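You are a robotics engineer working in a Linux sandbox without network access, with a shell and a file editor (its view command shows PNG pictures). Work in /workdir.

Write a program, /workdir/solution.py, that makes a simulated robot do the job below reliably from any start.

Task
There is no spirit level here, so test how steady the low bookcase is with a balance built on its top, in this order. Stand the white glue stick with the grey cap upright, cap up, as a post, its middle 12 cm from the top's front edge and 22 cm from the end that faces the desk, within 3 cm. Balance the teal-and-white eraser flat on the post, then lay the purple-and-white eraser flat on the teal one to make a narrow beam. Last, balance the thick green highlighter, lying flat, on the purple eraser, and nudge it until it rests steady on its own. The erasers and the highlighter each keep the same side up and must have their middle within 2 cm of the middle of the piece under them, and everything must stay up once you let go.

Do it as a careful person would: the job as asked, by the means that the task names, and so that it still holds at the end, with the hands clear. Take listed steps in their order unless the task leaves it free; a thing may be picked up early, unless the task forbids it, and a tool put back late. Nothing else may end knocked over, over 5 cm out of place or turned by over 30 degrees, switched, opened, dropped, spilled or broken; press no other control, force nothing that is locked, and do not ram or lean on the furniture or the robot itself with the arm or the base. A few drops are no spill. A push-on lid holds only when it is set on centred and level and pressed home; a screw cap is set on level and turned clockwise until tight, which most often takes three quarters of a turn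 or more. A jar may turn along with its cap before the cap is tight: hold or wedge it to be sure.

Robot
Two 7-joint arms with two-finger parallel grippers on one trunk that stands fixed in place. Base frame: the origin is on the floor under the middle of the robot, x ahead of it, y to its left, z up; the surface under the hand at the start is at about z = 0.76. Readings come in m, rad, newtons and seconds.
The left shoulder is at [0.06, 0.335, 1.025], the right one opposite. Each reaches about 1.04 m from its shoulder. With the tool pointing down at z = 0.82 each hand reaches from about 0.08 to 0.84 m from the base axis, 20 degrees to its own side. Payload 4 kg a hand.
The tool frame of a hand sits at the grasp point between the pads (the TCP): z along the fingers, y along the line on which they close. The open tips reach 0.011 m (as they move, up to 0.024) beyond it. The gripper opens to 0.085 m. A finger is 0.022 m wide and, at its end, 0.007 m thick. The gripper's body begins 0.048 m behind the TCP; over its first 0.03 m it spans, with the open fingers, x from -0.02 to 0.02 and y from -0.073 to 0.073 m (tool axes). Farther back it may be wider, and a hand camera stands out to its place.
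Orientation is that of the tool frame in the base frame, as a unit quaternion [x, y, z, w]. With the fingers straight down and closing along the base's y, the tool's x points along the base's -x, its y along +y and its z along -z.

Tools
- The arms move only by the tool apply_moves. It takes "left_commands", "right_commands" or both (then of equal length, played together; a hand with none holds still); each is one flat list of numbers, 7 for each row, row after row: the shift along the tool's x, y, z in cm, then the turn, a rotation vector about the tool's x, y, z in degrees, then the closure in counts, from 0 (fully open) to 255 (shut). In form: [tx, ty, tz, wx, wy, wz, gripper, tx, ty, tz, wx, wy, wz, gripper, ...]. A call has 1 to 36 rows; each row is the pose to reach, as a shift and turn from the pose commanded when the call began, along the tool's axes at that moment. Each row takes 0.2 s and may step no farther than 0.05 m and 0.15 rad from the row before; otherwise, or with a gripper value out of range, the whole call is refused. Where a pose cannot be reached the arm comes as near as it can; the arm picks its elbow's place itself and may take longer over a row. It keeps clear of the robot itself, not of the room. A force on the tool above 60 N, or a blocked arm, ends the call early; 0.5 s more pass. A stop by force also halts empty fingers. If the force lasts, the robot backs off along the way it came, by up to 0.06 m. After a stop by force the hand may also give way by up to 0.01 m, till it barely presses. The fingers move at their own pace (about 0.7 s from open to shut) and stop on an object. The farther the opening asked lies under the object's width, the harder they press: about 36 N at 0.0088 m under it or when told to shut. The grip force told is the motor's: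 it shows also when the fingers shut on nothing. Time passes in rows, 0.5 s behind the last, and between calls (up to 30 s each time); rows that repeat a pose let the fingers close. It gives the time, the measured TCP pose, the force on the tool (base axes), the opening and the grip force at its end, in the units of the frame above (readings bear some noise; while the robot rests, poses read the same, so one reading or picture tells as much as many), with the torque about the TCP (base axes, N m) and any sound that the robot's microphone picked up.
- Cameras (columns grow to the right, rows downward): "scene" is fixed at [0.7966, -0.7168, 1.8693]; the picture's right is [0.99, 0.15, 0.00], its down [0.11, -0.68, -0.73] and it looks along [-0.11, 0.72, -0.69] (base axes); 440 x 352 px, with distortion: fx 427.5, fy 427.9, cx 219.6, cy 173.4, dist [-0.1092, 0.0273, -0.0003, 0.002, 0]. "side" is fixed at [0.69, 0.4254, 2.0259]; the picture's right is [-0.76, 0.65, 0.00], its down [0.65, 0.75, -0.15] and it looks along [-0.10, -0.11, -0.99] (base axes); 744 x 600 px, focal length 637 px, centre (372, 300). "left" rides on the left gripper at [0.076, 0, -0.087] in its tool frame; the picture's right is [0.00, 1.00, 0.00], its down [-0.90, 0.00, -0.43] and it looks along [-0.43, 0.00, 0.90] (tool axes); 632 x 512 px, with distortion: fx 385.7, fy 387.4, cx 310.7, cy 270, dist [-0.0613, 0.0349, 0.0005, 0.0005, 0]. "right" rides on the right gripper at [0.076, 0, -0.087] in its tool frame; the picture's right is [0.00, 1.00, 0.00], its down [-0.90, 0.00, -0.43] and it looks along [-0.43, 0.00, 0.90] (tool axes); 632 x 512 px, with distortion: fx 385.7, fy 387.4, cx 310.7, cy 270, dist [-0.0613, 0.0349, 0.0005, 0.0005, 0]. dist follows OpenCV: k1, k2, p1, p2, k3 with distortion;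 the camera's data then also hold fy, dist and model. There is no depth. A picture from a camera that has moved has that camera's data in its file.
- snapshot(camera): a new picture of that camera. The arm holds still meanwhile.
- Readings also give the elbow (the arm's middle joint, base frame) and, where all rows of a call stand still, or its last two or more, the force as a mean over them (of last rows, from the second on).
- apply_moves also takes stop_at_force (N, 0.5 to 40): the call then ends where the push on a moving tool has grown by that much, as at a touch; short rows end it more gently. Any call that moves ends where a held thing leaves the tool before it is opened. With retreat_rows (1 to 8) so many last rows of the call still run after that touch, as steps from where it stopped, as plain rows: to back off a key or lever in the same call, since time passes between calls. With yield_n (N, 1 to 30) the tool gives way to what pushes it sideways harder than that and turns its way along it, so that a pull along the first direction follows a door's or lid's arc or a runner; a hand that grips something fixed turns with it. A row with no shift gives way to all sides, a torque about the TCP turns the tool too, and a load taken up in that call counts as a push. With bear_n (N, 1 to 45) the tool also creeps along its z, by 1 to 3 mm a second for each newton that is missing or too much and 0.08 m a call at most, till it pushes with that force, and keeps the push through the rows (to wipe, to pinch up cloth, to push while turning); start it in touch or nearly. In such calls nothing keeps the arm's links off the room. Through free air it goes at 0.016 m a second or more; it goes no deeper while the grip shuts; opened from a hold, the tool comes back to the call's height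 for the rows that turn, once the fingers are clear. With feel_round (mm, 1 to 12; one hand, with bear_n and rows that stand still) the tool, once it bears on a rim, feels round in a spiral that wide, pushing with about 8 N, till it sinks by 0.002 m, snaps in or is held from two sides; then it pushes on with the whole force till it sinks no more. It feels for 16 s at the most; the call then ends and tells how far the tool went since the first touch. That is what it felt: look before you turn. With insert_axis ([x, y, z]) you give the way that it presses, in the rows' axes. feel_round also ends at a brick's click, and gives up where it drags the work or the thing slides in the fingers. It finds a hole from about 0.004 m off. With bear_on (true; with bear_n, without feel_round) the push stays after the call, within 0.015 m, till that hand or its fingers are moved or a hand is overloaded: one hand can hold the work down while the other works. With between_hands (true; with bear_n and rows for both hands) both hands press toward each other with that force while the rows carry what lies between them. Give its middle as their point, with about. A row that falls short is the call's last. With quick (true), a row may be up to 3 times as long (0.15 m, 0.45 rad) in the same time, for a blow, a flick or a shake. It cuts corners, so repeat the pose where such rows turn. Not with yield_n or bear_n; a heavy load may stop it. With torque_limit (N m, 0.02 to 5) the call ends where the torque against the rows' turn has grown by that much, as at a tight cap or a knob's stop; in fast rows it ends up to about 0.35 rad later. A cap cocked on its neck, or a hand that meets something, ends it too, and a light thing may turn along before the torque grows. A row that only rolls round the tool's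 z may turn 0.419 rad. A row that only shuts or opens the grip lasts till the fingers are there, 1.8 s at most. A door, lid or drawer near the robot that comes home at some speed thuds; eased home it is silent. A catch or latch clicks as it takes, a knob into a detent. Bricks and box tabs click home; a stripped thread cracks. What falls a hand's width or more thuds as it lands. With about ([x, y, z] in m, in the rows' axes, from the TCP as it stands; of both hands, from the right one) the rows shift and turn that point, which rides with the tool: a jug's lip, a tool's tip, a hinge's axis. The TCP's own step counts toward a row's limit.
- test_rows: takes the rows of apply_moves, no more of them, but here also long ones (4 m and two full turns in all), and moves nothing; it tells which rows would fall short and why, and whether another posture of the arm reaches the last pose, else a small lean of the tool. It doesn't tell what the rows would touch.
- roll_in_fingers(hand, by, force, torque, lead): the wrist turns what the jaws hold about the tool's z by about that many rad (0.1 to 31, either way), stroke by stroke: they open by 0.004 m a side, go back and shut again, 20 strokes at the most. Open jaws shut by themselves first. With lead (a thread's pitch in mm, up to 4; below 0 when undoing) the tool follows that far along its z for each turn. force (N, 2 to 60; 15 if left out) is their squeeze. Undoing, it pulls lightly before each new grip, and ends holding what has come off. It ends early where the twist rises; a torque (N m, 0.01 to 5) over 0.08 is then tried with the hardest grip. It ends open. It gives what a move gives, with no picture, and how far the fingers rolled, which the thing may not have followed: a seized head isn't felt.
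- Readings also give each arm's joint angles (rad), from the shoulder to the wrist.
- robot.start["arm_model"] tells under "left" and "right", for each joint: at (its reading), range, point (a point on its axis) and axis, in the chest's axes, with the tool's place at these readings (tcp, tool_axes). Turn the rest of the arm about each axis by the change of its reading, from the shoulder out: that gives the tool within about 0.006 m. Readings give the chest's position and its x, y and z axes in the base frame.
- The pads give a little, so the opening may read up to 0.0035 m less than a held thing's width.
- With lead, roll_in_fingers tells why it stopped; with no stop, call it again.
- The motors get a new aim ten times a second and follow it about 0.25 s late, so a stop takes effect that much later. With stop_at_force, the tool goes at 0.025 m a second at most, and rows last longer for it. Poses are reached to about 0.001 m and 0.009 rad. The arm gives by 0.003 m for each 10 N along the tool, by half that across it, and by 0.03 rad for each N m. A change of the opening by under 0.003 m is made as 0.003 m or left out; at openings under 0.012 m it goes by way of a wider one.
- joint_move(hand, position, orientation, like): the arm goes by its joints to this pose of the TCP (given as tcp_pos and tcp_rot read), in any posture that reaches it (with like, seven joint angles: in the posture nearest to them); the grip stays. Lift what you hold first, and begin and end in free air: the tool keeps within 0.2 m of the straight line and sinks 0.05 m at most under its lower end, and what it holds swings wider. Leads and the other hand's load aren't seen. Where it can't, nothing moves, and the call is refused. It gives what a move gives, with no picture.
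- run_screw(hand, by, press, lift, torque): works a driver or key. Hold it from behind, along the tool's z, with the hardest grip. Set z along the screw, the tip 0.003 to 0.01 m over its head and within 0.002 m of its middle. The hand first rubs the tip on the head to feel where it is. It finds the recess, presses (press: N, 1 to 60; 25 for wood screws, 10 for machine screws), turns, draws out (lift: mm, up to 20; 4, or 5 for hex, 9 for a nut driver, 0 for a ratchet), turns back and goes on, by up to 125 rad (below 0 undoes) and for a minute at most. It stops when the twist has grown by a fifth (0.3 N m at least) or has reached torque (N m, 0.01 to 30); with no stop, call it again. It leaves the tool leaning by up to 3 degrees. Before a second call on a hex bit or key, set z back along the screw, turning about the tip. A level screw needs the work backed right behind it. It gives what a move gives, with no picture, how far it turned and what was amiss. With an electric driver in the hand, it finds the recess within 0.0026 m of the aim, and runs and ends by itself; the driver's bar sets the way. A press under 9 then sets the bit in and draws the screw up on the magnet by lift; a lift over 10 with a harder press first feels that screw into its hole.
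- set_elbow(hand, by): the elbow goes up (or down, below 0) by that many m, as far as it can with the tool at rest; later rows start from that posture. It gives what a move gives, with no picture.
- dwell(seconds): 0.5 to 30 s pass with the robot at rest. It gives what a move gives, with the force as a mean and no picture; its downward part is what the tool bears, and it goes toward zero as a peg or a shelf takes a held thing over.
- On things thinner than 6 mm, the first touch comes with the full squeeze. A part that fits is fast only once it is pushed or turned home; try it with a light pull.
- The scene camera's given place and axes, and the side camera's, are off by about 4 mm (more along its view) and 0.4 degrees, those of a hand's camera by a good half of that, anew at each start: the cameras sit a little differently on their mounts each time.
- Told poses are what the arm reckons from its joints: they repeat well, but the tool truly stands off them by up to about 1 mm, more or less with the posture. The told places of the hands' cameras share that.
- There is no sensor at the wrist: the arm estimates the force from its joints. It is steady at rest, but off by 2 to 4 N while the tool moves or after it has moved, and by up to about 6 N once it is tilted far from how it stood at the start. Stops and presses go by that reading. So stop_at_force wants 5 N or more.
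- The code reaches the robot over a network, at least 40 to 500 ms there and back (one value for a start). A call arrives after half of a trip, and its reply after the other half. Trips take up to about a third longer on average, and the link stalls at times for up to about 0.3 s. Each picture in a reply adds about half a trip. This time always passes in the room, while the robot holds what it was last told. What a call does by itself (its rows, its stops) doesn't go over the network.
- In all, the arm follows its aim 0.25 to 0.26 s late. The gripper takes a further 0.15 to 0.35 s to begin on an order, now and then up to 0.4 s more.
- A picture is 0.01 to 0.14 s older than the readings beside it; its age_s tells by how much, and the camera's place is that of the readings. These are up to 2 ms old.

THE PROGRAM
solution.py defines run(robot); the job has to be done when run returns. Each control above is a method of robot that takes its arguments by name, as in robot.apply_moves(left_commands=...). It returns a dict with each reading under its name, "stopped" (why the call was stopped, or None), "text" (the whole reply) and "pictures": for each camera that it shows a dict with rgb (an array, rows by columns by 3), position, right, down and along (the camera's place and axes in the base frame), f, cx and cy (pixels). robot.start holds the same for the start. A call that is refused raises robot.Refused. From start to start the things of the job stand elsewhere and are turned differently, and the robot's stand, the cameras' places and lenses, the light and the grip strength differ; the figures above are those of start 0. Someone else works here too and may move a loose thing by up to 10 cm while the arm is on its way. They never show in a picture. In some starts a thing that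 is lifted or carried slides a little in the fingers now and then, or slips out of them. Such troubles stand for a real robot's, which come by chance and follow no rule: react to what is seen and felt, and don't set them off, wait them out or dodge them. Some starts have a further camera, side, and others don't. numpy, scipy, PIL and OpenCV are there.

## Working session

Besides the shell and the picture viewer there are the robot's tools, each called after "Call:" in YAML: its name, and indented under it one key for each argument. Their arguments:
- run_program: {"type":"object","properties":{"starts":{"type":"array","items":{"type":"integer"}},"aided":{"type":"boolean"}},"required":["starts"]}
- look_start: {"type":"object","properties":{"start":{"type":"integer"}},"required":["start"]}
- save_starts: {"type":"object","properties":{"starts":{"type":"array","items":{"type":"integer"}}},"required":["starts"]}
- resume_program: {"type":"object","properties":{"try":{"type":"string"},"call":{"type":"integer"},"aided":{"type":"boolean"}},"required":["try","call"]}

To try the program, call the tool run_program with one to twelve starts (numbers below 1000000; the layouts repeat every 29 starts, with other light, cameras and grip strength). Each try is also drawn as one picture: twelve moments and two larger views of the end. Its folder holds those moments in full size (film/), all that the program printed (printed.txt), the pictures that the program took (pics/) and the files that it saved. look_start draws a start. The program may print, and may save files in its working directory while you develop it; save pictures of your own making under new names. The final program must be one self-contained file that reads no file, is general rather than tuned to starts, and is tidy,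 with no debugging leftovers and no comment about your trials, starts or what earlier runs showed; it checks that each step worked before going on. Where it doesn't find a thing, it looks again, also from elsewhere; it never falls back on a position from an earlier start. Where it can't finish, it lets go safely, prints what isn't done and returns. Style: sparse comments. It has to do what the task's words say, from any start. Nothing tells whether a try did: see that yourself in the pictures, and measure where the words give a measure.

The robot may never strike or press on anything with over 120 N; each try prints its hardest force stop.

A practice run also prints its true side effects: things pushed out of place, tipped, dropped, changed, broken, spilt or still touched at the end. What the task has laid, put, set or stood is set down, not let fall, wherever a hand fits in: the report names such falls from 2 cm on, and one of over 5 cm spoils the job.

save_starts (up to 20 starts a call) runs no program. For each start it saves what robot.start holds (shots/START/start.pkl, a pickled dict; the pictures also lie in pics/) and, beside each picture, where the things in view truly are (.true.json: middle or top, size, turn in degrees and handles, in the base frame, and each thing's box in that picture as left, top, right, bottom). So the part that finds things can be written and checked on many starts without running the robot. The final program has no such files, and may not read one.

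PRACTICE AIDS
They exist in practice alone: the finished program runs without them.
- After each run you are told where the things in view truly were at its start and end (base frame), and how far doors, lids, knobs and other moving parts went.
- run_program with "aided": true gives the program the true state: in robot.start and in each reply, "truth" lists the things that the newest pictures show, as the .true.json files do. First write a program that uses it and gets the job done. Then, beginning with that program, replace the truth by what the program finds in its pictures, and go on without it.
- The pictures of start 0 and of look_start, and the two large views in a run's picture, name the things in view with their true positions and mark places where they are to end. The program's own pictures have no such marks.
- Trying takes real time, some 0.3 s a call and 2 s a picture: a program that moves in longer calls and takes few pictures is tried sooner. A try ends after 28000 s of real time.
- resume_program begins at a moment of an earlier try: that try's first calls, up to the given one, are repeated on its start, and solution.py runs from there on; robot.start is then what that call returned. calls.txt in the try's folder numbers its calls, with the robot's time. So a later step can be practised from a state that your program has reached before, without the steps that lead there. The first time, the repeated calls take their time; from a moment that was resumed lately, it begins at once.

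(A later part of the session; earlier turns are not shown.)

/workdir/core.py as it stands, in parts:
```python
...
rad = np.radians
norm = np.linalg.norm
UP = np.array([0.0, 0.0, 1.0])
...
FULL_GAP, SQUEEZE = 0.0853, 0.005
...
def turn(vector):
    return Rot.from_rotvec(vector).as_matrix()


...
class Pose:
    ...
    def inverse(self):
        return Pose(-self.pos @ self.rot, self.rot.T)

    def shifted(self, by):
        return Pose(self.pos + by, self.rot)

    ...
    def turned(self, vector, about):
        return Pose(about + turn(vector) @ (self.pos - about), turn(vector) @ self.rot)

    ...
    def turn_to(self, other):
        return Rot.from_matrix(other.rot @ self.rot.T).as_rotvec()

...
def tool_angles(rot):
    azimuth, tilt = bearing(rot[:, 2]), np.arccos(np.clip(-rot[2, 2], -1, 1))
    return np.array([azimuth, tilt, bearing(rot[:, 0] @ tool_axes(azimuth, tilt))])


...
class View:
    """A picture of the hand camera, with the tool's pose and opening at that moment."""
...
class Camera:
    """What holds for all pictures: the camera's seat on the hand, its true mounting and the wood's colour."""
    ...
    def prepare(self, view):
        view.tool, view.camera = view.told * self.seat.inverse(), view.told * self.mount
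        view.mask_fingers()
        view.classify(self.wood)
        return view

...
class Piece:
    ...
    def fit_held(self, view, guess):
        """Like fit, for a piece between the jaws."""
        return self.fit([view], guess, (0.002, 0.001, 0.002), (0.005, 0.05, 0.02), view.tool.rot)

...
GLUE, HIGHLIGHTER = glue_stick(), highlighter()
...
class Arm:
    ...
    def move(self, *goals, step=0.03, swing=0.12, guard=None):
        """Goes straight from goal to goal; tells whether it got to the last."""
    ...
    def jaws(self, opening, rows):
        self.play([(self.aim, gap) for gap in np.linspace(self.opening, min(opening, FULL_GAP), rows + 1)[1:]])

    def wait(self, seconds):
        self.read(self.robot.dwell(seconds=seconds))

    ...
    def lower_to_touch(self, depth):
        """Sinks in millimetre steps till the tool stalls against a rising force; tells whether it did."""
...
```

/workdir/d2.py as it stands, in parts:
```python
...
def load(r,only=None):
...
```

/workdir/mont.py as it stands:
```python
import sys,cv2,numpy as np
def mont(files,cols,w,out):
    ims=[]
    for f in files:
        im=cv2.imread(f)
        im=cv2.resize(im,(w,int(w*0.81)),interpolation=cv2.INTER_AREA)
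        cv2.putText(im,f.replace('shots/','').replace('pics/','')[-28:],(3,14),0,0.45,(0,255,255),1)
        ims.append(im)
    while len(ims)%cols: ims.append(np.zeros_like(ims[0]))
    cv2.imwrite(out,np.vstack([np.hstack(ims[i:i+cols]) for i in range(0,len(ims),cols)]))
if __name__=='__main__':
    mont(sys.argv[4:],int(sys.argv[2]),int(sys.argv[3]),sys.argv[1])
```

```bash
cd /workdir && for d in 023_start123 023_start120; do echo == $d; ls runs/$d runs/$d/pics | head -40; cat runs/$d/printed.txt | head -20; wc -l runs/$d/calls.txt; done; ls runs/022_start123/pics/*.png | head; df -h /workdir | tail -1
```

```text
== 023_start123
runs/023_start123:
calls.txt
dbg.txt
film
film.png
log2.pkl
pics
printed.txt
solution.py

runs/023_start123/pics:
000_left.json
000_left.png
000_right.json
000_right.png
000_scene.json
000_scene.png
000_side.json
000_side.png
005_left.json
005_left.png
007_left.json
007_left.png
010_left.json
010_left.png
012_left.json
012_left.png
015_left.json
015_left.png
017_left.json
017_left.png
021_left.json
021_left.png
023_left.json
023_left.png
025_left.json
025_left.png
028_left.json
028_left.png
030_left.json
The glue stick stands 12.1 cm from the front edge and 21.9 cm from the desk end.
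The teal eraser lies 1 mm off the middle of the piece below.
The purple eraser lies 1 mm off the middle of the piece below.
The highlighter lies 1 mm off the middle of the piece below.
[185 248s] END cpu 15
185 runs/023_start123/calls.txt
== 023_start120
runs/023_start120:
calls.txt
dbg.txt
film
film.png
log2.pkl
pics
printed.txt
solution.py

runs/023_start120/pics:
000_left.json
000_left.png
000_right.json
000_right.png
000_scene.json
000_scene.png
000_side.json
000_side.png
005_left.json
005_left.png
007_left.json
007_left.png
010_left.json
010_left.png
012_left.json
012_left.png
015_left.json
015_left.png
017_left.json
017_left.png
021_left.json
021_left.png
023_left.json
023_left.png
026_left.json
026_left.png
028_left.json
028_left.png
030_left.json
The glue stick stands 12.0 cm from the front edge and 22.0 cm from the desk end.
The teal eraser lies 0 mm off the middle of the piece below.
The purple eraser lies 1 mm off the middle of the piece below.
The highlighter lies 2 mm off the middle of the piece below.
[189 263s] END cpu 14
189 runs/023_start120/calls.txt
runs/022_start123/pics/000_left.png
runs/022_start123/pics/000_right.png
runs/022_start123/pics/000_scene.png
runs/022_start123/pics/000_side.png
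runs/022_start123/pics/005_left.png
runs/022_start123/pics/007_left.png
runs/022_start123/pics/010_left.png
runs/022_start123/pics/012_left.png
runs/022_start123/pics/015_left.png
runs/022_start123/pics/017_left.png
/dev/vda        252G  8.0G   74G  10% /
```

View /workdir/runs/022_start123/film.png

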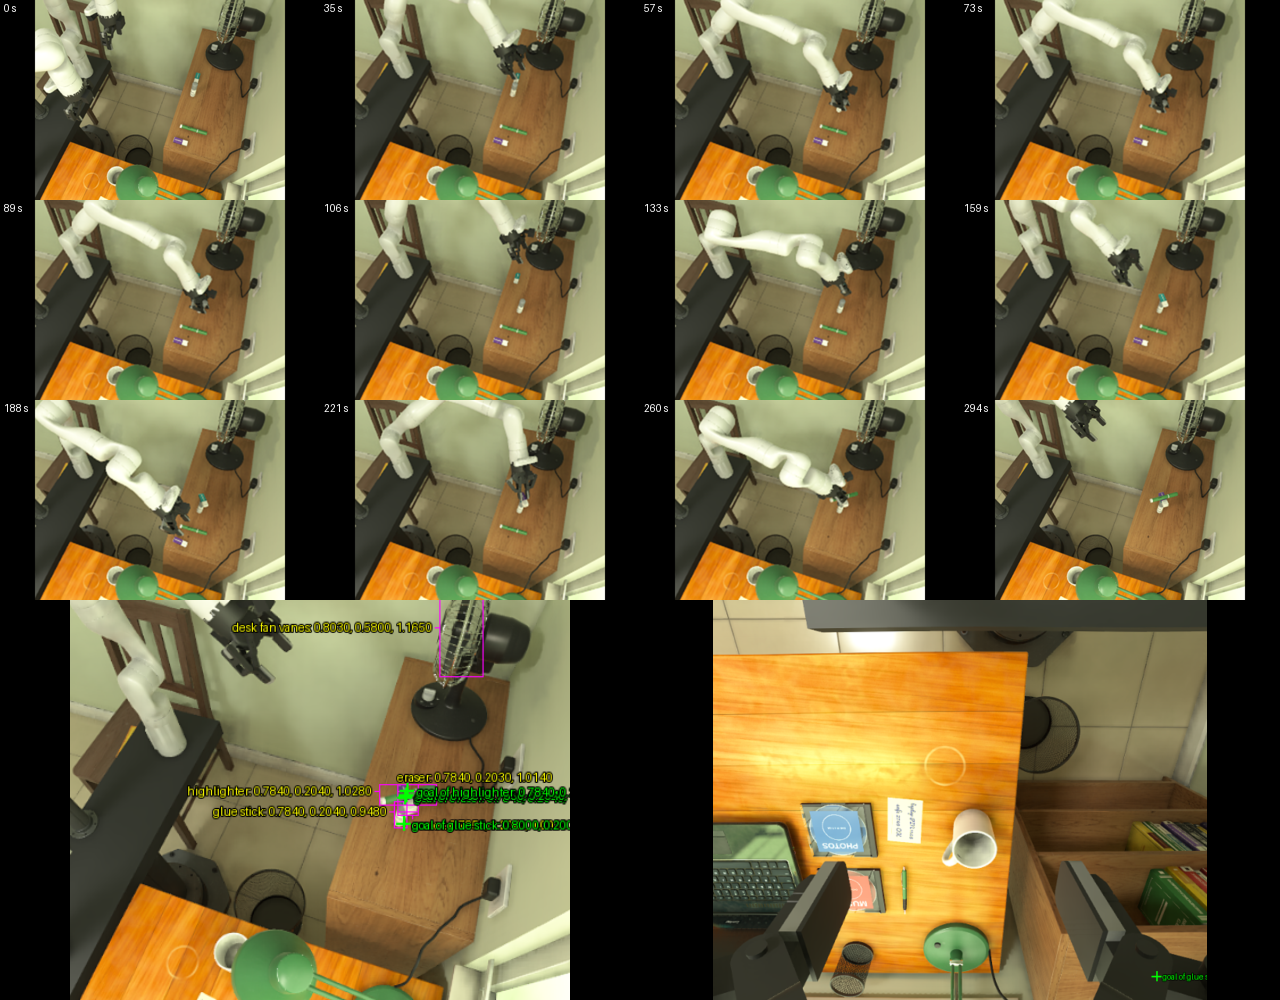

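```bash
cd /workdir && P=runs/022_start123/pics; python mont.py v/m.png 3 520 $P/021_left.png $P/023_left.png $P/025_left.png $P/028_left.png $P/030_left.png $P/032_left.png $P/035_left.png $P/037_left.png $P/040_left.png $P/042_left.png $P/069_left.png $P/071_left.png; head -40 runs/023_start123/dbg.txt | cut -c1-260
```

```text
[2 12s] UNFOLD
[10 21s] GRASP glue stick True (0.728 0.281 0.954 az -20 tilt 40) 0 55 cpu 0.2
[12 33s] LOOSE glue(0.732 0.280 0.948 yaw -18 up 0)[-0.3 -0.  -0.5] teal(0.730 0.381 0.905 yaw -91 up 0)[-0.2  0.9 -1.2] purple(0.740 0.029 0.905 yaw 0 up 0)[ 0.5 -0.5 -1.2] hl(0.780 0.100 0.908 yaw -0 up 0)[ 0.2  0.4 -0.5] cpu 0.0
[14 35s] LOOSE glue(0.732 0.280 0.948 yaw -39 up 0)[-0.   0.  -0.5] teal(0.730 0.381 0.905 yaw -91 up 0)[-0.2  0.9 -1.2] purple(0.740 0.029 0.905 yaw 0 up 0)[ 0.5 -0.5 -1.2] hl(0.780 0.101 0.908 yaw -0 up 10)[ 0.4  0.6 -0.5] cpu 0.4
[17 41s] LOOSE glue(0.732 0.280 0.948 yaw -177 up 0)[ 0.  -0.2 -0.5] teal(0.730 0.381 0.905 yaw -91 up 0)[-0.2  0.9 -1.2] purple(0.740 0.029 0.905 yaw 0 up 0)[ 0.5 -0.5 -1.2] hl(0.780 0.101 0.908 yaw -0 up 10)[ 0.4  0.6 -0.5] cpu 0.0
[19 44s] GRIP glue(0.732 0.280 0.947 yaw 86 up 0) err [-0.4 -0.1 -1.7] sup 0.95 gap 24.4 J [-0.2  0.6 -0.3  1.6 -0.2  0.3  0.6]
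[19 44s] WAY glue(0.797 0.200 0.948 yaw 97 up 0) (0.729 0.281 0.975 az -20 tilt 40) (0.762 0.241 0.975 az -17 tilt 40) (0.795 0.201 0.975 az -15 tilt 40) (0.795 0.201 0.975 az -15 tilt 40) cpu 0.0
[21 45s] HELD glue stick err [-0.2 -0.1 -0.8] slide [0. 0. 0.] 0.0 gap 24.4 cpu 0.0
[23 47s] HELD glue stick err [ 0.3  0.2 -0.7] slide [0. 0. 0.] 0.0 gap 24.4 cpu 0.0
[25 49s] HELD glue stick err [-0.2  0.4 -0.9] slide [0. 0. 0.] 0.0 gap 24.4 cpu 0.0
[27 51s] HELD glue stick err [-0.4 -0.4 -1.3] slide [0. 0. 0.] 0.0 gap 24.4 cpu 0.0
[35 58s] TOUCH True 5.1 [1.1 1.  0.9]
[36 58s] HELD glue stick err [-0.3 -0.3 -1.4] slide [0. 0. 0.] 0.0 gap 24.4 cpu 0.0
[40 68s] LETGO glue(0.798 0.201 0.948 yaw 175 up 0) J [ 0.2  0.6  0.   1.1 -0.1  0.7  0.2]
[44 72s] LOOSE teal(0.730 0.381 0.905 yaw -91 up 0)[-0.2  0.9 -1.2] purple(0.740 0.029 0.905 yaw 0 up 0)[ 0.  -0.8 -1.2] hl(0.780 0.101 0.908 yaw -0 up 10)[ 0.4  0.6 -0.5] cpu 0.0
[44 72s] LOOSE teal(0.730 0.381 0.905 yaw -91 up 0)[-0.2  0.8 -1.2] purple(0.740 0.029 0.905 yaw 0 up 0)[ 0.4 -0.6 -1.2] hl(0.780 0.100 0.908 yaw 0 up 10)[-0.1  0.4 -0.5] cpu 0.0
[44 72s] REVIEW 1 glue(0.798 0.200 0.948 yaw -48 up 0)[-0.3 -0.3 -0.5]
[44 72s] GRASP teal eraser True (0.727 0.381 0.923 az -1 tilt 33) 0 85 cpu 0.1
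[46 75s] LOOSE teal(0.730 0.380 0.905 yaw -90 up 0)[-0.3 -0.  -1.2] purple(0.740 0.029 0.905 yaw 0 up 0)[ 0.4 -0.6 -1.2] hl(0.780 0.100 0.908 yaw 0 up 10)[-0.1  0.4 -0.5] cpu 0.0
[48 78s] LOOSE teal(0.730 0.380 0.905 yaw -90 up 0)[-0.4 -0.1 -1.2] purple(0.740 0.029 0.905 yaw 0 up 0)[ 0.4 -0.6 -1.2] hl(0.780 0.100 0.908 yaw 0 up 10)[-0.1  0.4 -0.5] cpu 0.0
[51 80s] LOOSE teal(0.730 0.380 0.905 yaw -90 up 0)[-0.1 -0.1 -1.2] purple(0.740 0.029 0.905 yaw 0 up 0)[ 0.4 -0.6 -1.2] hl(0.780 0.100 0.908 yaw 0 up 10)[-0.1  0.4 -0.5] cpu 0.0
[57 86s] TOUCH True 2.2 [0.6 0.  1.3]
[58 87s] TOP 0.899 0.9
[60 89s] GRIP teal(0.730 0.380 0.906 yaw -89 up 0) err [-0.4 -0.4 -0.4] sup 0.95 gap 62.2 J [-0.1  0.6  0.1  1.6 -0.2  0.4  0.3]
[60 89s] WAY teal(0.798 0.200 1.003 yaw -55 up 0) (0.727 0.380 0.945 az 0 tilt 33) (0.752 0.341 0.945 az 18 tilt 33) (0.777 0.302 0.945 az 35 tilt 33) (0.777 0.302 1.042 az 35 tilt 33) cpu 0.1
[62 91s] HELD teal eraser err [-0.2 -0.3 -0.2] slide [0. 0. 0.] 0.0 gap 62.2 cpu 0.0
[64 93s] HELD teal eraser err [-0.3 -0.3  0.1] slide [0. 0. 0.] 0.0 gap 62.2 cpu 0.0
[66 95s] HELD teal eraser err [-0.3 -0.9  0.1] slide [0. 0. 0.] 0.0 gap 62.2 cpu 0.0
[68 98s] HELD teal eraser err [-0.7 -0.9 -0.5] slide [0. 0. 0.] 0.0 gap 62.2 cpu 0.0
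[70 100s] HELD teal eraser err [-0.1 -0.3 -0.5] slide [0. 0. 0.] 0.0 gap 62.2 cpu 0.0
[72 102s] HELD teal eraser err [-0.4  0.2  0.6] slide [0. 0. 0.] 0.0 gap 62.2 cpu 0.0
[74 104s] HELD teal eraser err [ 0.1  0.  -0.1] slide [0. 0. 0.] 0.0 gap 62.2 cpu 0.0
[76 106s] HELD teal eraser err [-0.  -0.4  0.5] slide [0. 0. 0.] 0.0 gap 62.2 cpu 0.0
[85 114s] TOUCH True 5.7 [ 0.1 -1.2 -0.3]
[86 114s] HELD teal eraser err [ 0.  -0.1 -0.3] slide [0. 0. 0.] 0.0 gap 62.2 cpu 0.0
[87 118s] WATCH teal eraser [0. 0. 0.]
[90 123s] LETGO teal(0.798 0.200 1.003 yaw -55 up 0) J [ 0.7  0.7  0.8  0.9 -0.1  1.2 -0.8]
[94 128s] LOOSE purple(0.740 0.030 0.906 yaw 1 up 0)[ 0.2 -0.2 -0.2] hl(0.780 0.100 0.908 yaw 0 up 10)[-0.1  0.4  0.5] cpu 0.0
[94 128s] LOOSE purple(0.740 0.030 0.906 yaw 0 up 0)[-0.3  0.4 -0.2] hl(0.779 0.101 0.908 yaw 0 up 10)[-0.5  0.9  0.5] cpu 0.0
[94 128s] REVIEW 2 glue(0.798 0.200 0.948 yaw 81 up 0)[-0.4  0.   0.5] teal(0.798 0.201 1.003 yaw -56 up 0)[ 0.2  0.6 -0.2]
```

View /workdir/v/m.png

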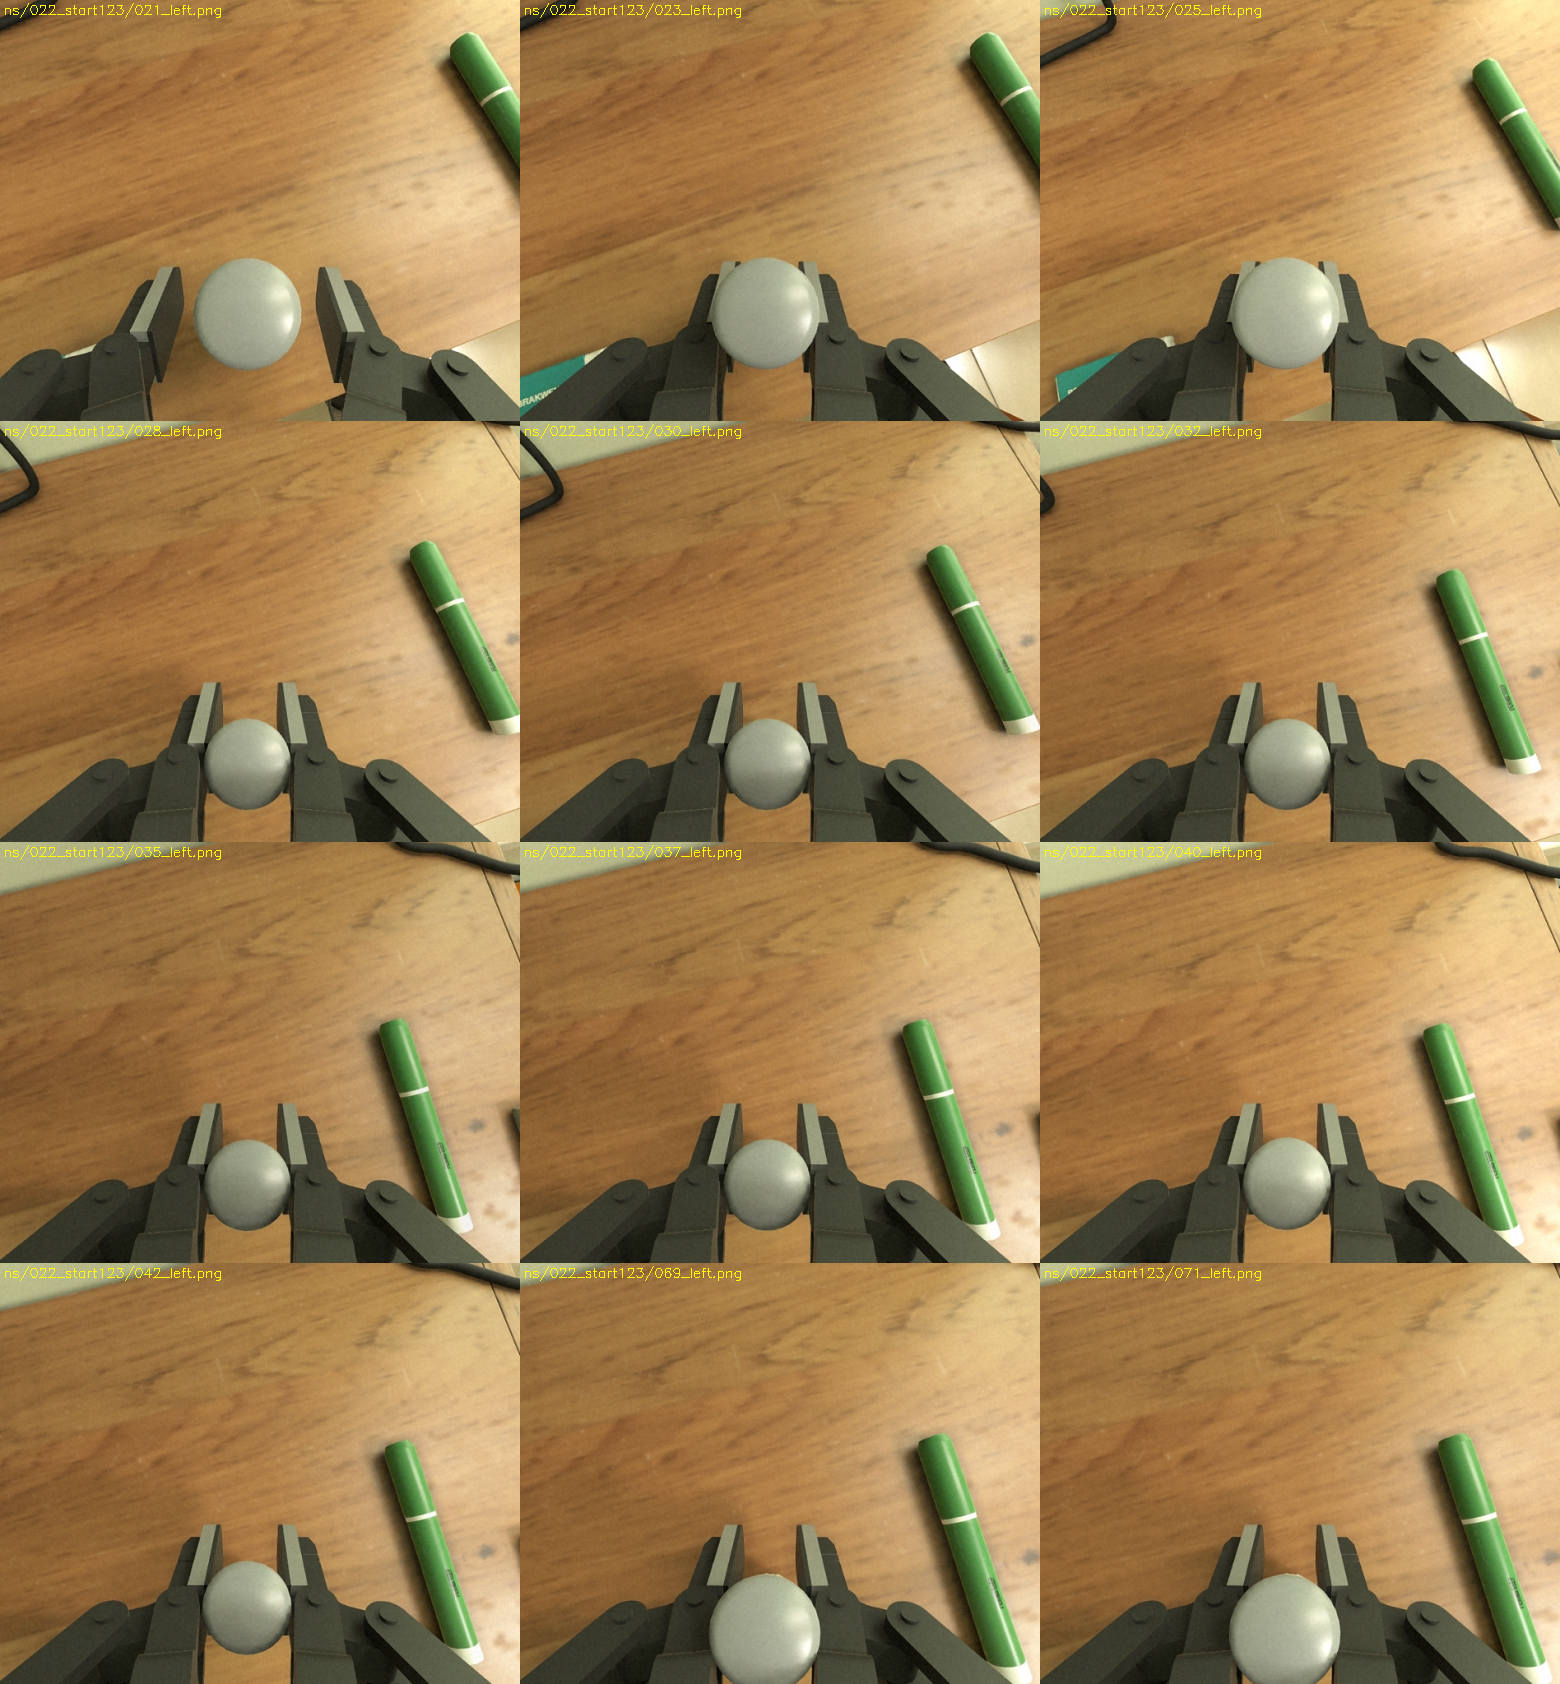

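```bash
cd /workdir && cat > x2.py <<'EOF'

def run(robot):
    arm = Arm(robot, "left")
    r = robot.snapshot(camera="left")
    print(np.round(1000*arm.gap,1), arm.squeeze, arm.force, np.round(arm.tool.pos,4), np.degrees(tool_angles(arm.tool.rot)).round(), [(t['name'][:4], t['centre'], t['yaw'], t['tilt']) for t in r['truth'] if t['name'] in ('glue stick',)])
    print([t for t in r['truth'] if t['name'] in ('glue stick',)])
EOF
cat core.py x2.py > solution.py; cat runs/022_start123/pics/028_left.json; cat d2.py | head -50
```

```text
{"position": [0.7627, 0.2397, 1.0891], "right": [-0.301, -0.9536, -0.0025], "down": [-0.9214, 0.2916, -0.257], "along": [0.2459, -0.075, -0.9664], "f": 385.7, "cx": 310.7, "cy": 270.0, "fy": 387.4, "dist": [-0.0613, 0.0349, 0.0005, 0.0005, 0], "model": "radial", "age_s": 0.022}import pickle,sys,glob
from core import *
np.set_printoptions(precision=2,suppress=True,linewidth=200)
P=dict(zip(('glue','teal','purple','hl'),ORDER)); KEY={p.name:k for k,p in P.items()}
def load(r,only=None):
    L=pickle.load(open(r+'/log2.pkl','rb')); V=[]
    for i,l in enumerate(L):
        if only and i>3 and not only(l): continue
        l['pic']['rgb']=cv2.imdecode(l['pic']['rgb'],1)
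        v=View(l['pic'],Pose(l['pos'],l['rot']),l['gap']); v.__dict__.update({k:l.get(k) for k in('tag','n','T','seen','load','built','where','held','z')}); v.i=i; V.append(v); l['pic']=None
    cam=Camera(V[:4])
    for v in V: cam.prepare(v)
    return V
def truth(v,k):
    T=v.T[k]; R=turn(UP*rad(T['yaw']))
    if k=='glue' and T['tilt']<45: R=turn([0,-np.pi/2,0])
    return Pose(T['centre'],R)
PAL=np.array([(255,0,255),(150,100,50),(255,170,0),(0,0,0),(255,255,255),(0,200,200),(130,0,255),(0,200,0)],np.uint8)
def lab(v): return (PAL[v.label]*(0.4+0.6*v.open[...,None])).astype(np.uint8)
def save(ims,cols,f='v/a.png'):
    ims=list(ims)
    while len(ims)%cols: ims.append(np.zeros_like(ims[0]))
    cv2.imwrite(f,np.vstack([np.hstack(ims[i:i+cols]) for i in range(0,len(ims),cols)])[...,::-1])
def small(v,w=474,im=None):
    im=cv2.resize(v.rgb.astype(np.uint8) if im is None else im,(w,int(w*.81)),interpolation=cv2.INTER_AREA)
    cv2.putText(im,f'{v.n} {v.tag}',(3,14),0,0.45,(0,255,255),1); return im
def crop(v,pc,pose,S=316,z=None,label=''):
    px=np.clip(v.project(pose(pc.corners)),0,[632,512]); c=(px.min(0)+px.max(0))/2; z=z or S/(1.15*(px.max(0)-px.min(0)).max())
    M=np.array([[z,0,S/2-z*c[0]],[0,z,S/2-z*c[1]]]); im=cv2.warpAffine(v.rgb.astype(np.uint8),M,(S,S),flags=cv2.INTER_CUBIC)
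    pts,n,col=pc.outline(v,pose); p=v.project(pose(pts)); off,f=v.edges(p,n,2,col)
    for a,b,o,ff in zip(p,n,off,f):
        q=M@np.r_[a,1]; cv2.circle(im,(int(round(q[0])),int(round(q[1]))),1,(255,255,0) if ff and abs(o)<1.5 else (255,0,0),-1)
    cv2.putText(im,label or f'{v.n} {v.tag}',(3,14),0,0.45,(0,255,255),1)
    return im
if __name__=='__main__':
    ns=list(map(int,sys.argv[4:])); V=load(sys.argv[1],(lambda l:l['n'] in ns) if ns else None)
    if ns: save([small(v,int(sys.argv[3])) for v in V if v.n in ns],int(sys.argv[2]))
    else: print([(v.n,v.tag) for v in V])
```

Call:
resume_program:
  try: "022_start123"
  call: 23
  aided: true

```text
start 123: the program ran to its end; ended at 50 s after 1 calls; force stops 0; side effects: glue stick is still touched; picture: runs/026_start123/film.png
truly, at the start (base frame, m): glue stick middle [0.732, 0.28, 0.948], turned -18.0 degrees; low bookcase top top [0.838, 0.37, 0.9], turned -90.0 degrees; eraser middle [0.73, 0.38, 0.906], turned -90.0 degrees; eraser middle [0.74, 0.03, 0.906], turned 0.0 degrees; highlighter middle [0.78, 0.1, 0.908], turned 0.0 degrees; mug middle [0.53, -0.2, 0.807], turned -50.0 degrees
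truly, at the end (base frame, m): glue stick middle [0.756, 0.243, 0.949], turned -20.0 degrees; low bookcase top top [0.838, 0.37, 0.9], turned -90.0 degrees; eraser middle [0.73, 0.38, 0.906], turned -90.0 degrees; eraser middle [0.74, 0.03, 0.906], turned 0.0 degrees; highlighter middle [0.78, 0.1, 0.908], turned 0.0 degrees; desk fan plug middle [0.988, 0.34, 1.03], turned -90.0 degrees; desk fan cord middle [0.954, 0.397, 0.922]; paperback middle [0.802, 0.346, 0.728], turned -90.0 degrees; paperback middle [0.802, 0.384, 0.735], turned -90.0 degrees; desk lamp plug middle [0.988, 0.05, 1.03], turned -90.0 degrees; paperback middle [0.802, 0.42, 0.739], turned -90.0 degrees; paperback middle [0.802, 0.453, 0.737], turned -90.0 degrees; desk lamp cord middle [0.923, -0.04, 0.893]; desk fan speed dial middle [0.775, 0.58, 0.947], turned to 0.0 degrees (shut 0.0, open 120.0); paperback middle [0.802, 0.486, 0.728], turned -90.0 degrees; desk fan middle [0.845, 0.58, 1.099], turned -90.0 degrees
truly, parts that move: desk fan vanes turns from 0 (shut) to 180 (open) degrees: 0 at the start, 0 to 0 on the way, 0 at the end; desk fan speed dial turns from 0 (shut) to 120 (open) degrees: 0 at the start, 0 to 0 on the way, 0 at the end
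24.1 15.2 [ 0.1  0.2 -0.6] [0.7614 0.241  0.9747] [-17.  40.   0.] [('glue', [0.756, 0.243, 0.949], -20.0, 1)]
[{'name': 'glue stick', 'centre': [0.756, 0.243, 0.949], 'size': [0.025, 0.024, 0.097], 'yaw': -20.0, 'tilt': 1, 'foot_top_z': [0.9, 0.997]}]
```

Call:
resume_program:
  try: "022_start123"
  call: 35
  aided: true

```text
start 123: the program ran to its end; ended at 64 s after 1 calls; force stops 0; side effects: glue stick is still touched; picture: runs/027_start123/film.png
truly, at the start (base frame, m): glue stick middle [0.732, 0.28, 0.948], turned -18.0 degrees; low bookcase top top [0.838, 0.37, 0.9], turned -90.0 degrees; eraser middle [0.73, 0.38, 0.906], turned -90.0 degrees; eraser middle [0.74, 0.03, 0.906], turned 0.0 degrees; highlighter middle [0.78, 0.1, 0.908], turned 0.0 degrees; mug middle [0.53, -0.2, 0.807], turned -50.0 degrees
truly, at the end (base frame, m): glue stick middle [0.789, 0.202, 0.95], turned -17.0 degrees; low bookcase top top [0.838, 0.37, 0.9], turned -90.0 degrees; eraser middle [0.73, 0.38, 0.906], turned -90.0 degrees; eraser middle [0.74, 0.03, 0.906], turned 0.0 degrees; highlighter middle [0.78, 0.1, 0.908], turned 0.0 degrees; desk fan plug middle [0.988, 0.34, 1.03], turned -90.0 degrees; desk lamp plug middle [0.988, 0.05, 1.03], turned -90.0 degrees; desk fan cord middle [0.954, 0.397, 0.922]; desk lamp cord middle [0.923, -0.04, 0.893]; paperback middle [0.802, 0.346, 0.728], turned -90.0 degrees; paperback middle [0.802, 0.384, 0.735], turned -90.0 degrees; paperback middle [0.802, 0.42, 0.739], turned -90.0 degrees; paperback middle [0.802, 0.453, 0.737], turned -90.0 degrees; paperback middle [0.802, 0.486, 0.728], turned -90.0 degrees; desk fan speed dial middle [0.775, 0.58, 0.947], turned to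 0.0 degrees (shut 0.0, open 120.0); desk fan middle [0.845, 0.58, 1.099], turned -90.0 degrees
truly, parts that move: desk fan speed dial turns from 0 (shut) to 120 (open) degrees: 0 at the start, 0 to 0 on the way, 0 at the end
24.1 15.3 [ 1.3 -0.8 17.8] [0.7976 0.1997 0.9725] [-15.  33.   0.] [('glue', [0.789, 0.202, 0.95], -17.0, 8)]
[{'name': 'glue stick', 'centre': [0.789, 0.202, 0.95], 'size': [0.025, 0.024, 0.097], 'yaw': -17.0, 'tilt': 8, 'foot_top_z': [0.9, 1.0]}]
```

Call:
resume_program:
  try: "022_start123"
  call: 58
  aided: true

```text
start 123: the program ran to its end; ended at 85 s after 1 calls; force stops 0; side effects: glue stick is still touched; picture: runs/028_start123/film.png
truly, at the start (base frame, m): glue stick middle [0.732, 0.28, 0.948], turned -18.0 degrees; low bookcase top top [0.838, 0.37, 0.9], turned -90.0 degrees; eraser middle [0.73, 0.38, 0.906], turned -90.0 degrees; eraser middle [0.74, 0.03, 0.906], turned 0.0 degrees; highlighter middle [0.78, 0.1, 0.908], turned 0.0 degrees; mug middle [0.53, -0.2, 0.807], turned -50.0 degrees
truly, at the end (base frame, m): glue stick middle [0.789, 0.202, 0.95], turned -15.0 degrees; low bookcase top top [0.838, 0.37, 0.9], turned -90.0 degrees; eraser middle [0.73, 0.38, 0.906], turned -90.0 degrees; eraser middle [0.74, 0.03, 0.906], turned 0.0 degrees; highlighter middle [0.78, 0.1, 0.908], turned 0.0 degrees; desk fan plug middle [0.988, 0.34, 1.03], turned -90.0 degrees; desk lamp plug middle [0.988, 0.05, 1.03], turned -90.0 degrees; desk fan cord middle [0.954, 0.397, 0.922]; paperback middle [0.802, 0.346, 0.728], turned -90.0 degrees; desk lamp cord middle [0.923, -0.04, 0.893]; paperback middle [0.802, 0.384, 0.735], turned -90.0 degrees; paperback middle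 [0.802, 0.42, 0.739], turned -90.0 degrees; paperback middle [0.802, 0.453, 0.737], turned -90.0 degrees; paperback middle [0.802, 0.486, 0.728], turned -90.0 degrees; desk fan speed dial middle [0.775, 0.58, 0.947], turned to 0.0 degrees (shut 0.0, open 120.0); desk fan middle [0.845, 0.58, 1.099], turned -90.0 degrees
truly, parts that move: desk fan speed dial turns from 0 (shut) to 120 (open) degrees: 0 at the start, 0 to 0 on the way, 0 at the end
24.8 16.6 [ 1.3 -0.6 20.3] [0.7991 0.1991 0.9546] [-15.  33.   0.] [('glue', [0.789, 0.202, 0.95], -15.0, 7)]
[{'name': 'glue stick', 'centre': [0.789, 0.202, 0.95], 'size': [0.025, 0.024, 0.097], 'yaw': -15.0, 'tilt': 7, 'foot_top_z': [0.9, 0.999]}]
```

```bash
cd /workdir && cp core.py solution.py && cat > t40.py <<'EOF'
import json,sys
from d2 import *
def pic(r,n):
    j=json.load(open(f'{r}/pics/{n:03d}_left.json')); j['rgb']=cv2.imread(f'{r}/pics/{n:03d}_left.png')[...,::-1]; return j
SEAT=Pose([0.076,0,-0.087],Rot.from_matrix(np.column_stack([[0,1,0],[-0.9018,0,-0.4321],[-0.4321,0,0.9018]])).as_matrix())
def view(r,n,gap):
    p=pic(r,n); v=View(p,None,gap); v.tool=v.told*SEAT.inverse(); return v
if __name__=='__main__':
    r='runs/022_start123'
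    L=pickle.load(open('runs/023_start123/log2.pkl','rb'))
    l=L[0]; v=View({**l['pic'],'rgb':cv2.imdecode(l['pic']['rgb'],1)},Pose(l['pos'],l['rot']),l['gap']); s=v.tool.inverse()*v.told; print(s.pos*1000,s.rot.round(4).tolist())
    SEAT.pos[:]=s.pos; SEAT.rot[:]=s.rot
    cam=Camera([view(r,n,FULL_GAP) for n in (5,7,10,12)])
    V={n:cam.prepare(view(r,n,0.0243)) for n in (23,25,28,30,32,35,37,40,42,69)}
    pose=Pose([0.732,0.28,0.9485],turn([0,-np.pi/2,0]))
    for _ in range(3): pose,sup=GLUE.fit_held(V[23],pose)
    print(pose.pos*1000,sup,pose.rot[:,0])
    seen=V[23].tool.inverse()*pose
    v=V[28]; before,pads=v.tool*seen,v.tool([0,0,0.01])
    drops=np.arange(-0.004,0.0485,0.004)
    ahead=np.cross(UP,v.tool.rot[:,1])
    for name,c in (('swing',[before.shifted(-d*UP).turned(s*v.tool.rot[:,1],pads) for d in drops for s in rad(np.arange(-30,31,6))]),('shift',[before.shifted(-d*UP+s*ahead) for d in drops for s in np.arange(-0.012,0.0121,0.004)])):
        f=[GLUE.fit_held(v,g) for g in c]
        sc=[s-2*norm(p.pos-before.pos)-0.4*norm(before.turn_to(p)) for p,s in f]
        for k in np.argsort(sc)[::-1][:5]: print(name,round(sc[k],3),round(f[k][1],3),f[k][0].pos*1000,np.degrees(norm(before.turn_to(f[k][0]))).round(1))
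EOF
python t40.py; sed -n 150,200p runs/022_start121/calls.txt | tr '\n' ';'; sed -n 36,50p runs/022_start120/calls.txt| cut -c1-300
```

```text
[ 74.52   0.11 -87.02] [[0.0003, -0.9045, -0.4264], [1.0, -0.0002, 0.0011], [-0.0011, -0.4264, 0.9045]]
[732.23 280.01 948.04] 0.9591836734693877 [0. 0. 1.]
swing 0.436 0.478 [764.69 239.02 968.23] 5.7
swing 0.434 0.489 [764.49 239.22 964.47] 6.7
swing 0.393 0.491 [766.46 238.72 959.96] 11.3
swing 0.369 0.482 [766.39 238.82 956.27] 12.5
swing 0.306 0.467 [769.   238.18 952.54] 18.2
shift 0.851 0.9 [756.9  242.01 948.66] 0.8
shift 0.847 0.9 [757.44 241.83 949.05] 1.4
shift 0.839 0.9 [754.79 242.69 948.31] 2.1
shift 0.837 0.9 [754.6  242.76 948.03] 2.3
shift 0.804 0.85 [756.46 242.16 948.29] 0.2
150 214.4 s apply_moves;151 216.3 s apply_moves;152 216.5 s snapshot;153 219.2 s apply_moves;154 219.4 s snapshot;155 221.6 s apply_moves;156 221.8 s snapshot;157 223.3 s apply_moves;158 223.6 s snapshot;159 225.8 s apply_moves;160 226.1 s snapshot;161 228.2 s apply_moves;162 228.4 s snapshot;163 230.5 s apply_moves;164 230.7 s snapshot;165 233.0 s apply_moves;166 233.3 s snapshot;167 235.0 s apply_moves;168 235.2 s snapshot;169 236.3 s apply_moves;170 237.2 s apply_moves;171 238.2 s apply_moves;172 239.1 s apply_moves;173 240.0 s apply_moves;174 241.7 s apply_moves;175 242.7 s apply_moves;176 243.6 s apply_moves;177 243.8 s snapshot;178 247.8 s apply_moves;179 251.1 s dwell;180 251.3 s snapshot;181 254.0 s apply_moves;182 255.2 s apply_moves;183 255.4 s snapshot;184 256.5 s apply_moves;185 257.4 s apply_moves;186 258.3 s apply_moves;187 259.3 s apply_moves;188 260.2 s apply_moves;189 261.2 s apply_moves;190 262.1 s apply_moves;191 263.0 s apply_moves;192 264.0 s apply_moves;193 264.2 s snapshot;194 268.2 s apply_moves;195 271.4 s dwell;196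 271.7 s snapshot;197 275.5 s apply_moves;198 277.4 s apply_moves;199 277.6 s snapshot;200 278.7 s apply_moves;36 61.0 s snapshot
37 64.6 s apply_moves
38 66.5 s apply_moves
39 69.1 s apply_moves
40 70.4 s apply_moves
41 73.5 s apply_moves
42 75.2 s apply_moves
43 81.2 s joint_move
44 85.6 s apply_moves
45 85.8 s snapshot
46 87.9 s apply_moves
47 88.0 s snapshot
48 89.8 s apply_moves
49 93.9 s apply_moves
50 94.1 s snapshot
```

```bash
cd /workdir && cat > x3.py <<'EOF'

def run(robot):
    arm = Arm(robot, "left")
    def show(tag):
        r = robot.snapshot(camera="left")
        print(tag, np.round(1000*arm.gap,1), arm.force, 'aim', round(1000*arm.aim.pos[2],1), np.round(1000*arm.tool.pos,1), [(t['name'][:4], t['centre'], t['tilt']) for t in r['truth'] if t['name'] in ('highlighter','glue stick')])
    arm.opening = 0.012
    show('start')
    play = arm.play
    def logged(rows, **k):
        r = play(rows, **k); show('step'); return r
    arm.play = logged
    arm.lower_to_touch(0.013)
    arm.move(arm.aim.shifted(0.001 * UP))
    arm.jaws(0.023, 10)
    arm.wait(2.5); show('wait')
EOF
cat core.py x3.py > solution.py; grep -l check_load t*.py; ls runs/*/log2.pkl | wc -l; grep -h "HELD" runs/*/dbg.txt | grep -v "slide \[0. 0. 0.\]" | grep -v None | wc -l
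```

```text
t35.py
54
357
```

Call:
resume_program:
  try: "022_start121"
  call: 168
  aided: true

```text
start 121: the program ran to its end; ended at 258 s after 25 calls; force stops 0; side effects: none; picture: runs/029_start121/film.png
truly, at the start (base frame, m): glue stick middle [0.833, 0.371, 0.948], turned 103.0 degrees; low bookcase top top [0.838, 0.37, 0.9], turned -90.0 degrees; eraser middle [0.73, 0.38, 0.906], turned -90.0 degrees; eraser middle [0.74, 0.03, 0.906], turned 0.0 degrees; highlighter middle [0.78, 0.1, 0.908], turned 0.0 degrees; mug middle [0.53, -0.2, 0.807], turned -50.0 degrees; code slip middle [0.51, -0.325, 0.761], its own corners [[0.457, -0.355, 0.76], [0.556, -0.365, 0.76], [0.563, -0.296, 0.76], [0.464, -0.285, 0.76]], 100% lying open
truly, at the end (base frame, m): glue stick middle [0.799, 0.2, 0.948], turned 86.0 degrees; low bookcase top top [0.838, 0.37, 0.9], turned -90.0 degrees; eraser middle [0.8, 0.201, 1.003], turned -56.0 degrees; eraser middle [0.8, 0.201, 1.014], turned -56.0 degrees; highlighter middle [0.799, 0.2, 1.028], turned 33.0 degrees; desk lamp plug middle [0.988, 0.05, 1.03], turned -90.0 degrees; desk fan plug middle [0.988, 0.34, 1.03], turned -90.0 degrees; desk fan cord middle [0.954, 0.397, 0.922]; desk lamp cord middle [0.923, -0.041, 0.893]; paperback middle [0.802, 0.346, 0.728], turned -90.0 degrees; paperback middle [0.802, 0.384, 0.735], turned -90.0 degrees; paperback middle [0.802, 0.42, 0.739], turned -90.0 degrees; desk fan middle [0.845, 0.58, 1.099], turned -90.0 degrees; desk fan speed dial middle [0.775, 0.58, 0.947], turned to 0.0 degrees (shut 0.0, open 120.0); desk fan vanes middle [0.803, 0.58, 1.165], turned to 0.0 degrees (shut 0.0, open 180.0); paperback middle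 [0.802, 0.453, 0.737], turned -90.0 degrees
truly, parts that move: desk fan vanes turns from 0 (shut) to 180 (open) degrees: 0 at the start, 0 to 0 on the way, 0 at the end; desk fan speed dial turns from 0 (shut) to 120 (open) degrees: 0 at the start, 0 to 0 on the way, 0 at the end; desk lamp switch slides from 0 (shut) to 2 (open) mm: -0 at the start, -0 to -0 on the way, -0 at the end
start 15.6 [ 0.3 -2.4  2.6] aim 1052.5 [ 790.1  194.7 1052.5] [('glue', [0.799, 0.2, 0.948], 0), ('high', [0.798, 0.2, 1.033], 0)]
step 15.6 [ 0.5 -2.7  2.3] aim 1051.5 [ 790.1  195.1 1051.7] [('glue', [0.799, 0.2, 0.948], 0), ('high', [0.798, 0.2, 1.032], 0)]
step 15.6 [ 0.5 -2.2  2.5] aim 1050.5 [ 790.1  194.9 1050.6] [('glue', [0.799, 0.2, 0.948], 0), ('high', [0.798, 0.2, 1.031], 0)]
step 15.6 [ 0.9 -2.2  3. ] aim 1049.5 [ 790.2  194.9 1049.4] [('glue', [0.799, 0.2, 0.948], 0), ('high', [0.798, 0.2, 1.03], 0)]
step 15.6 [ 1.1 -2.   2.9] aim 1048.5 [ 790.1  194.9 1048.7] [('glue', [0.799, 0.2, 0.948], 0), ('high', [0.798, 0.2, 1.029], 0)]
step 15.6 [ 1.1 -2.   3.1] aim 1047.5 [ 790.1  194.8 1048.5] [('glue', [0.799, 0.2, 0.948], 0), ('high', [0.798, 0.2, 1.029], 0)]
step 15.6 [ 0.6 -2.   5.4] aim 1046.5 [ 790.4  194.8 1047.6] [('glue', [0.799, 0.2, 0.948], 0), ('high', [0.799, 0.2, 1.028], 0)]
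step 15.6 [ 0.6 -2.   6.3] aim 1045.5 [ 790.4  194.7 1047.6] [('glue', [0.799, 0.2, 0.948], 0), ('high', [0.799, 0.2, 1.028], 0)]
step 15.6 [ 0.4 -2.6  7.2] aim 1044.5 [ 790.5  194.7 1047.6] [('glue', [0.799, 0.2, 0.948], 0), ('high', [0.799, 0.2, 1.028], 0)]
step 15.6 [ 0.6 -2.1  4.7] aim 1047.1 [ 790.5  194.8 1047.7] [('glue', [0.799, 0.2, 0.949], 0), ('high', [0.799, 0.2, 1.028], 0)]
step 15.6 [ 0.5 -2.   5.2] aim 1048.1 [ 790.5  194.7 1047.6] [('glue', [0.799, 0.2, 0.949], 0), ('high', [0.799, 0.2, 1.028], 0)]
step 24.0 [ 0.4 -2.5  3.1] aim 1048.1 [ 790.1  194.8 1046.9] [('glue', [0.799, 0.2, 0.948], 0), ('high', [0.799, 0.2, 1.028], 0)]
wait 24.0 [ 0.3 -2.6  3.1] aim 1048.1 [ 790.1  194.8 1046.9] [('glue', [0.799, 0.2, 0.948], 0), ('high', [0.799, 0.2, 1.028], 0)]
```

```bash
cd /workdir && cp core.py solution.py && cmp solution.py old/core_v2b.py && echo restored; cat t35.py; echo ------; head -60 p2.py; echo ------; cat runs/022_start121/printed.txt; grep -h "WATCH highlighter" runs/*/dbg.txt | python -c "
import sys,re,numpy as np
v=[np.linalg.norm(np.array(re.findall(r'-?\d+\.?\d*(?:e[-+]?\d+)?',l.split('highlighter')[1]),float)) for l in sys.stdin]
print(len(v),np.round(sorted(v)[-12:],2))"
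```

```text
restored
from d2 import *
import glob, importlib.util
spec=importlib.util.spec_from_file_location('oldc','old/core_v2a.py'); O=importlib.util.module_from_spec(spec); spec.loader.exec_module(O)
OP={'glue':O.GLUE,'hl':O.HIGHLIGHTER}
res={}
for run in sorted(glob.glob('runs/017_*'))+sorted(glob.glob('runs/016_*'))[:4]:
    V=load(run,lambda l:'inspect' in l['tag'] or 'check_load' in l['tag'] or 'approach' in l['tag'])
    for v in V[4:]:
        if v.load in OP and 'check_load' in v.tag:
            k=v.load; pose=v.tool*Pose(*v.held); T=np.array(v.T[k]['centre'])
            if k not in v.seen or norm(pose.pos-T)>0.004: continue
            a=P[k].fit_held(v,pose); b=OP[k].fit_held(v,pose)
            res.setdefault('held '+k,[]).append([b[1],a[1],1000*norm(b[0].pos-T),1000*norm(a[0].pos-T)])
        elif not v.load:
            for k in OP:
                if k not in v.where or k not in v.seen: continue
                pose=Pose(*v.where[k]); T=np.array(v.T[k]['centre'])
                c=v.without([Pose(*w)(P[o].corners) for o,w in v.where.items() if w[0][2]>pose.pos[2]+0.01])
                if norm(pose.pos-T)>0.004 or P[k].share_in(c,pose)<0.5: continue
                a=P[k].fit_resting([c],pose); b=OP[k].fit_resting([c],pose)
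                res.setdefault('%s %s %s'%(k,'up' if on_end(pose.rot) else 'lie','high' if pose.pos[2]>1 else ''),[]).append([b[1],a[1],1000*apart(b[0].pos,T),1000*apart(a[0].pos,T)])
for k,r in res.items():
    print(k,len(r)); print(np.round(np.percentile(r,(0,5,25,50,75,95,100),axis=0).T,2))
------
from p1 import *
import os, copy
if not os.path.exists('sc.pkl'):
    sc=scene_of('runs/011_start1'); pickle.dump((sc.top,[(sc.where[p].pos,sc.where[p].rot) for p in ORDER]),open('sc.pkl','wb'))
top,W=pickle.load(open('sc.pkl','rb'))
def fresh():
    sc=Scene(top); sc.where={p:Pose(*w) for p,w in zip(ORDER,W)}; return sc
def free(sc,p,pose,gap=0.002):
    pts=sc.obstacles([p]); pts=pts[pts[:,2]<top.z+0.1]
    h=p.size/2
    return box_distance(pose.inverse()(pts),-h,h).min()>gap and top.holds(pose(p.skin),0.002).all() and apart(pose.pos,np.array([0.845,0.58,0]))>0.11
def scatter(sc,p,rng,rot,mid,sd):
    while 1:
        pose=p.resting(Pose([*(mid[:2]+rng.normal(0,sd,2)),0],turn(rng.uniform(0,7)*UP)@rot),top.z)
        if free(sc,p,pose): sc.where[p]=pose; return
def case(kind,seed):
    rng=np.random.default_rng(seed); sc=fresh(); site=sc.site()
    if kind=='stand':
        while 1:
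            pose=GLUE.resting(Pose([rng.uniform(0.70,0.96),rng.uniform(0.01,0.73),0],turn([0,-np.pi/2,0])),top.z)
            if free(sc,GLUE,pose,0.012): sc.where[GLUE]=pose; return sc
    if kind.startswith('side'):
        p,o={'side':(GLUE,HIGHLIGHTER),'side2':(ORDER[1],HIGHLIGHTER),'side3':(GLUE,ORDER[1]),'side4':(HIGHLIGHTER,GLUE)}[kind]
        if kind=='side2': transfer(sc,GLUE,True,False)
        if kind=='side4':
            for _ in range(3): transfer(sc,ORDER[sc.built],True,False)
            scatter(sc,p,rng,np.eye(3),site,0.03); return sc
        q=sc.where[o]
        while 1:
            pose=p.resting(Pose(q([rng.normal(0,0.02),rng.choice([-1,1])*((p.size[1]+o.size[1])/2+rng.uniform(0,0.018)),0]),turn((rng.normal(0,0.1)+rng.integers(2)*np.pi)*UP)@q.rot),top.z)
            if free(sc,p,pose,0): sc.where[p]=pose; return sc
    if kind=='lie': scatter(sc,GLUE,rng,np.eye(3),site,0.07); return sc
    if kind=='capdown': scatter(sc,GLUE,rng,turn([0,np.pi/2,0]),site,0.07); return sc
    k={'teal':1,'purple':2,'hl':3}[kind.split('_')[0]]
    for _ in range(k): transfer(sc,ORDER[sc.built],True,False)
    roll={'up':0,'edge':np.pi/2,'down':np.pi}[kind.split('_')[1]]
    scatter(sc,ORDER[k],rng,turn([roll,0,0]),site+[-0.02,0,0],0.07); return sc
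if __name__=='__main__':
    if len(sys.argv)>2 and sys.argv[2].isdigit(): print(plan(case(sys.argv[1],int(sys.argv[2]))))
    else:
        for kind in sys.argv[1:]:
            res=[]; t=time.time()
            for seed in range(int(os.environ.get("M",0)),int(os.environ.get("N",30))):
                try: res.append(plan(case(kind,seed),False))
                except Trouble: res.append(-2)
            print(kind,res,round(time.time()-t),flush=True)
------
Setback: the highlighter would not rest steady.
Setback: there is no way to carry the highlighter.
The glue stick stands 12.0 cm from the front edge and 22.2 cm from the desk end.
The teal eraser lies 2 mm off the middle of the piece below.
The purple eraser lies 0 mm off the middle of the piece below.
The highlighter lies 1 mm off the middle of the piece below.
76 [2.66 2.71 2.74 3.04 3.09 3.31 3.51 3.52 3.65 3.67 3.74 3.78]
```

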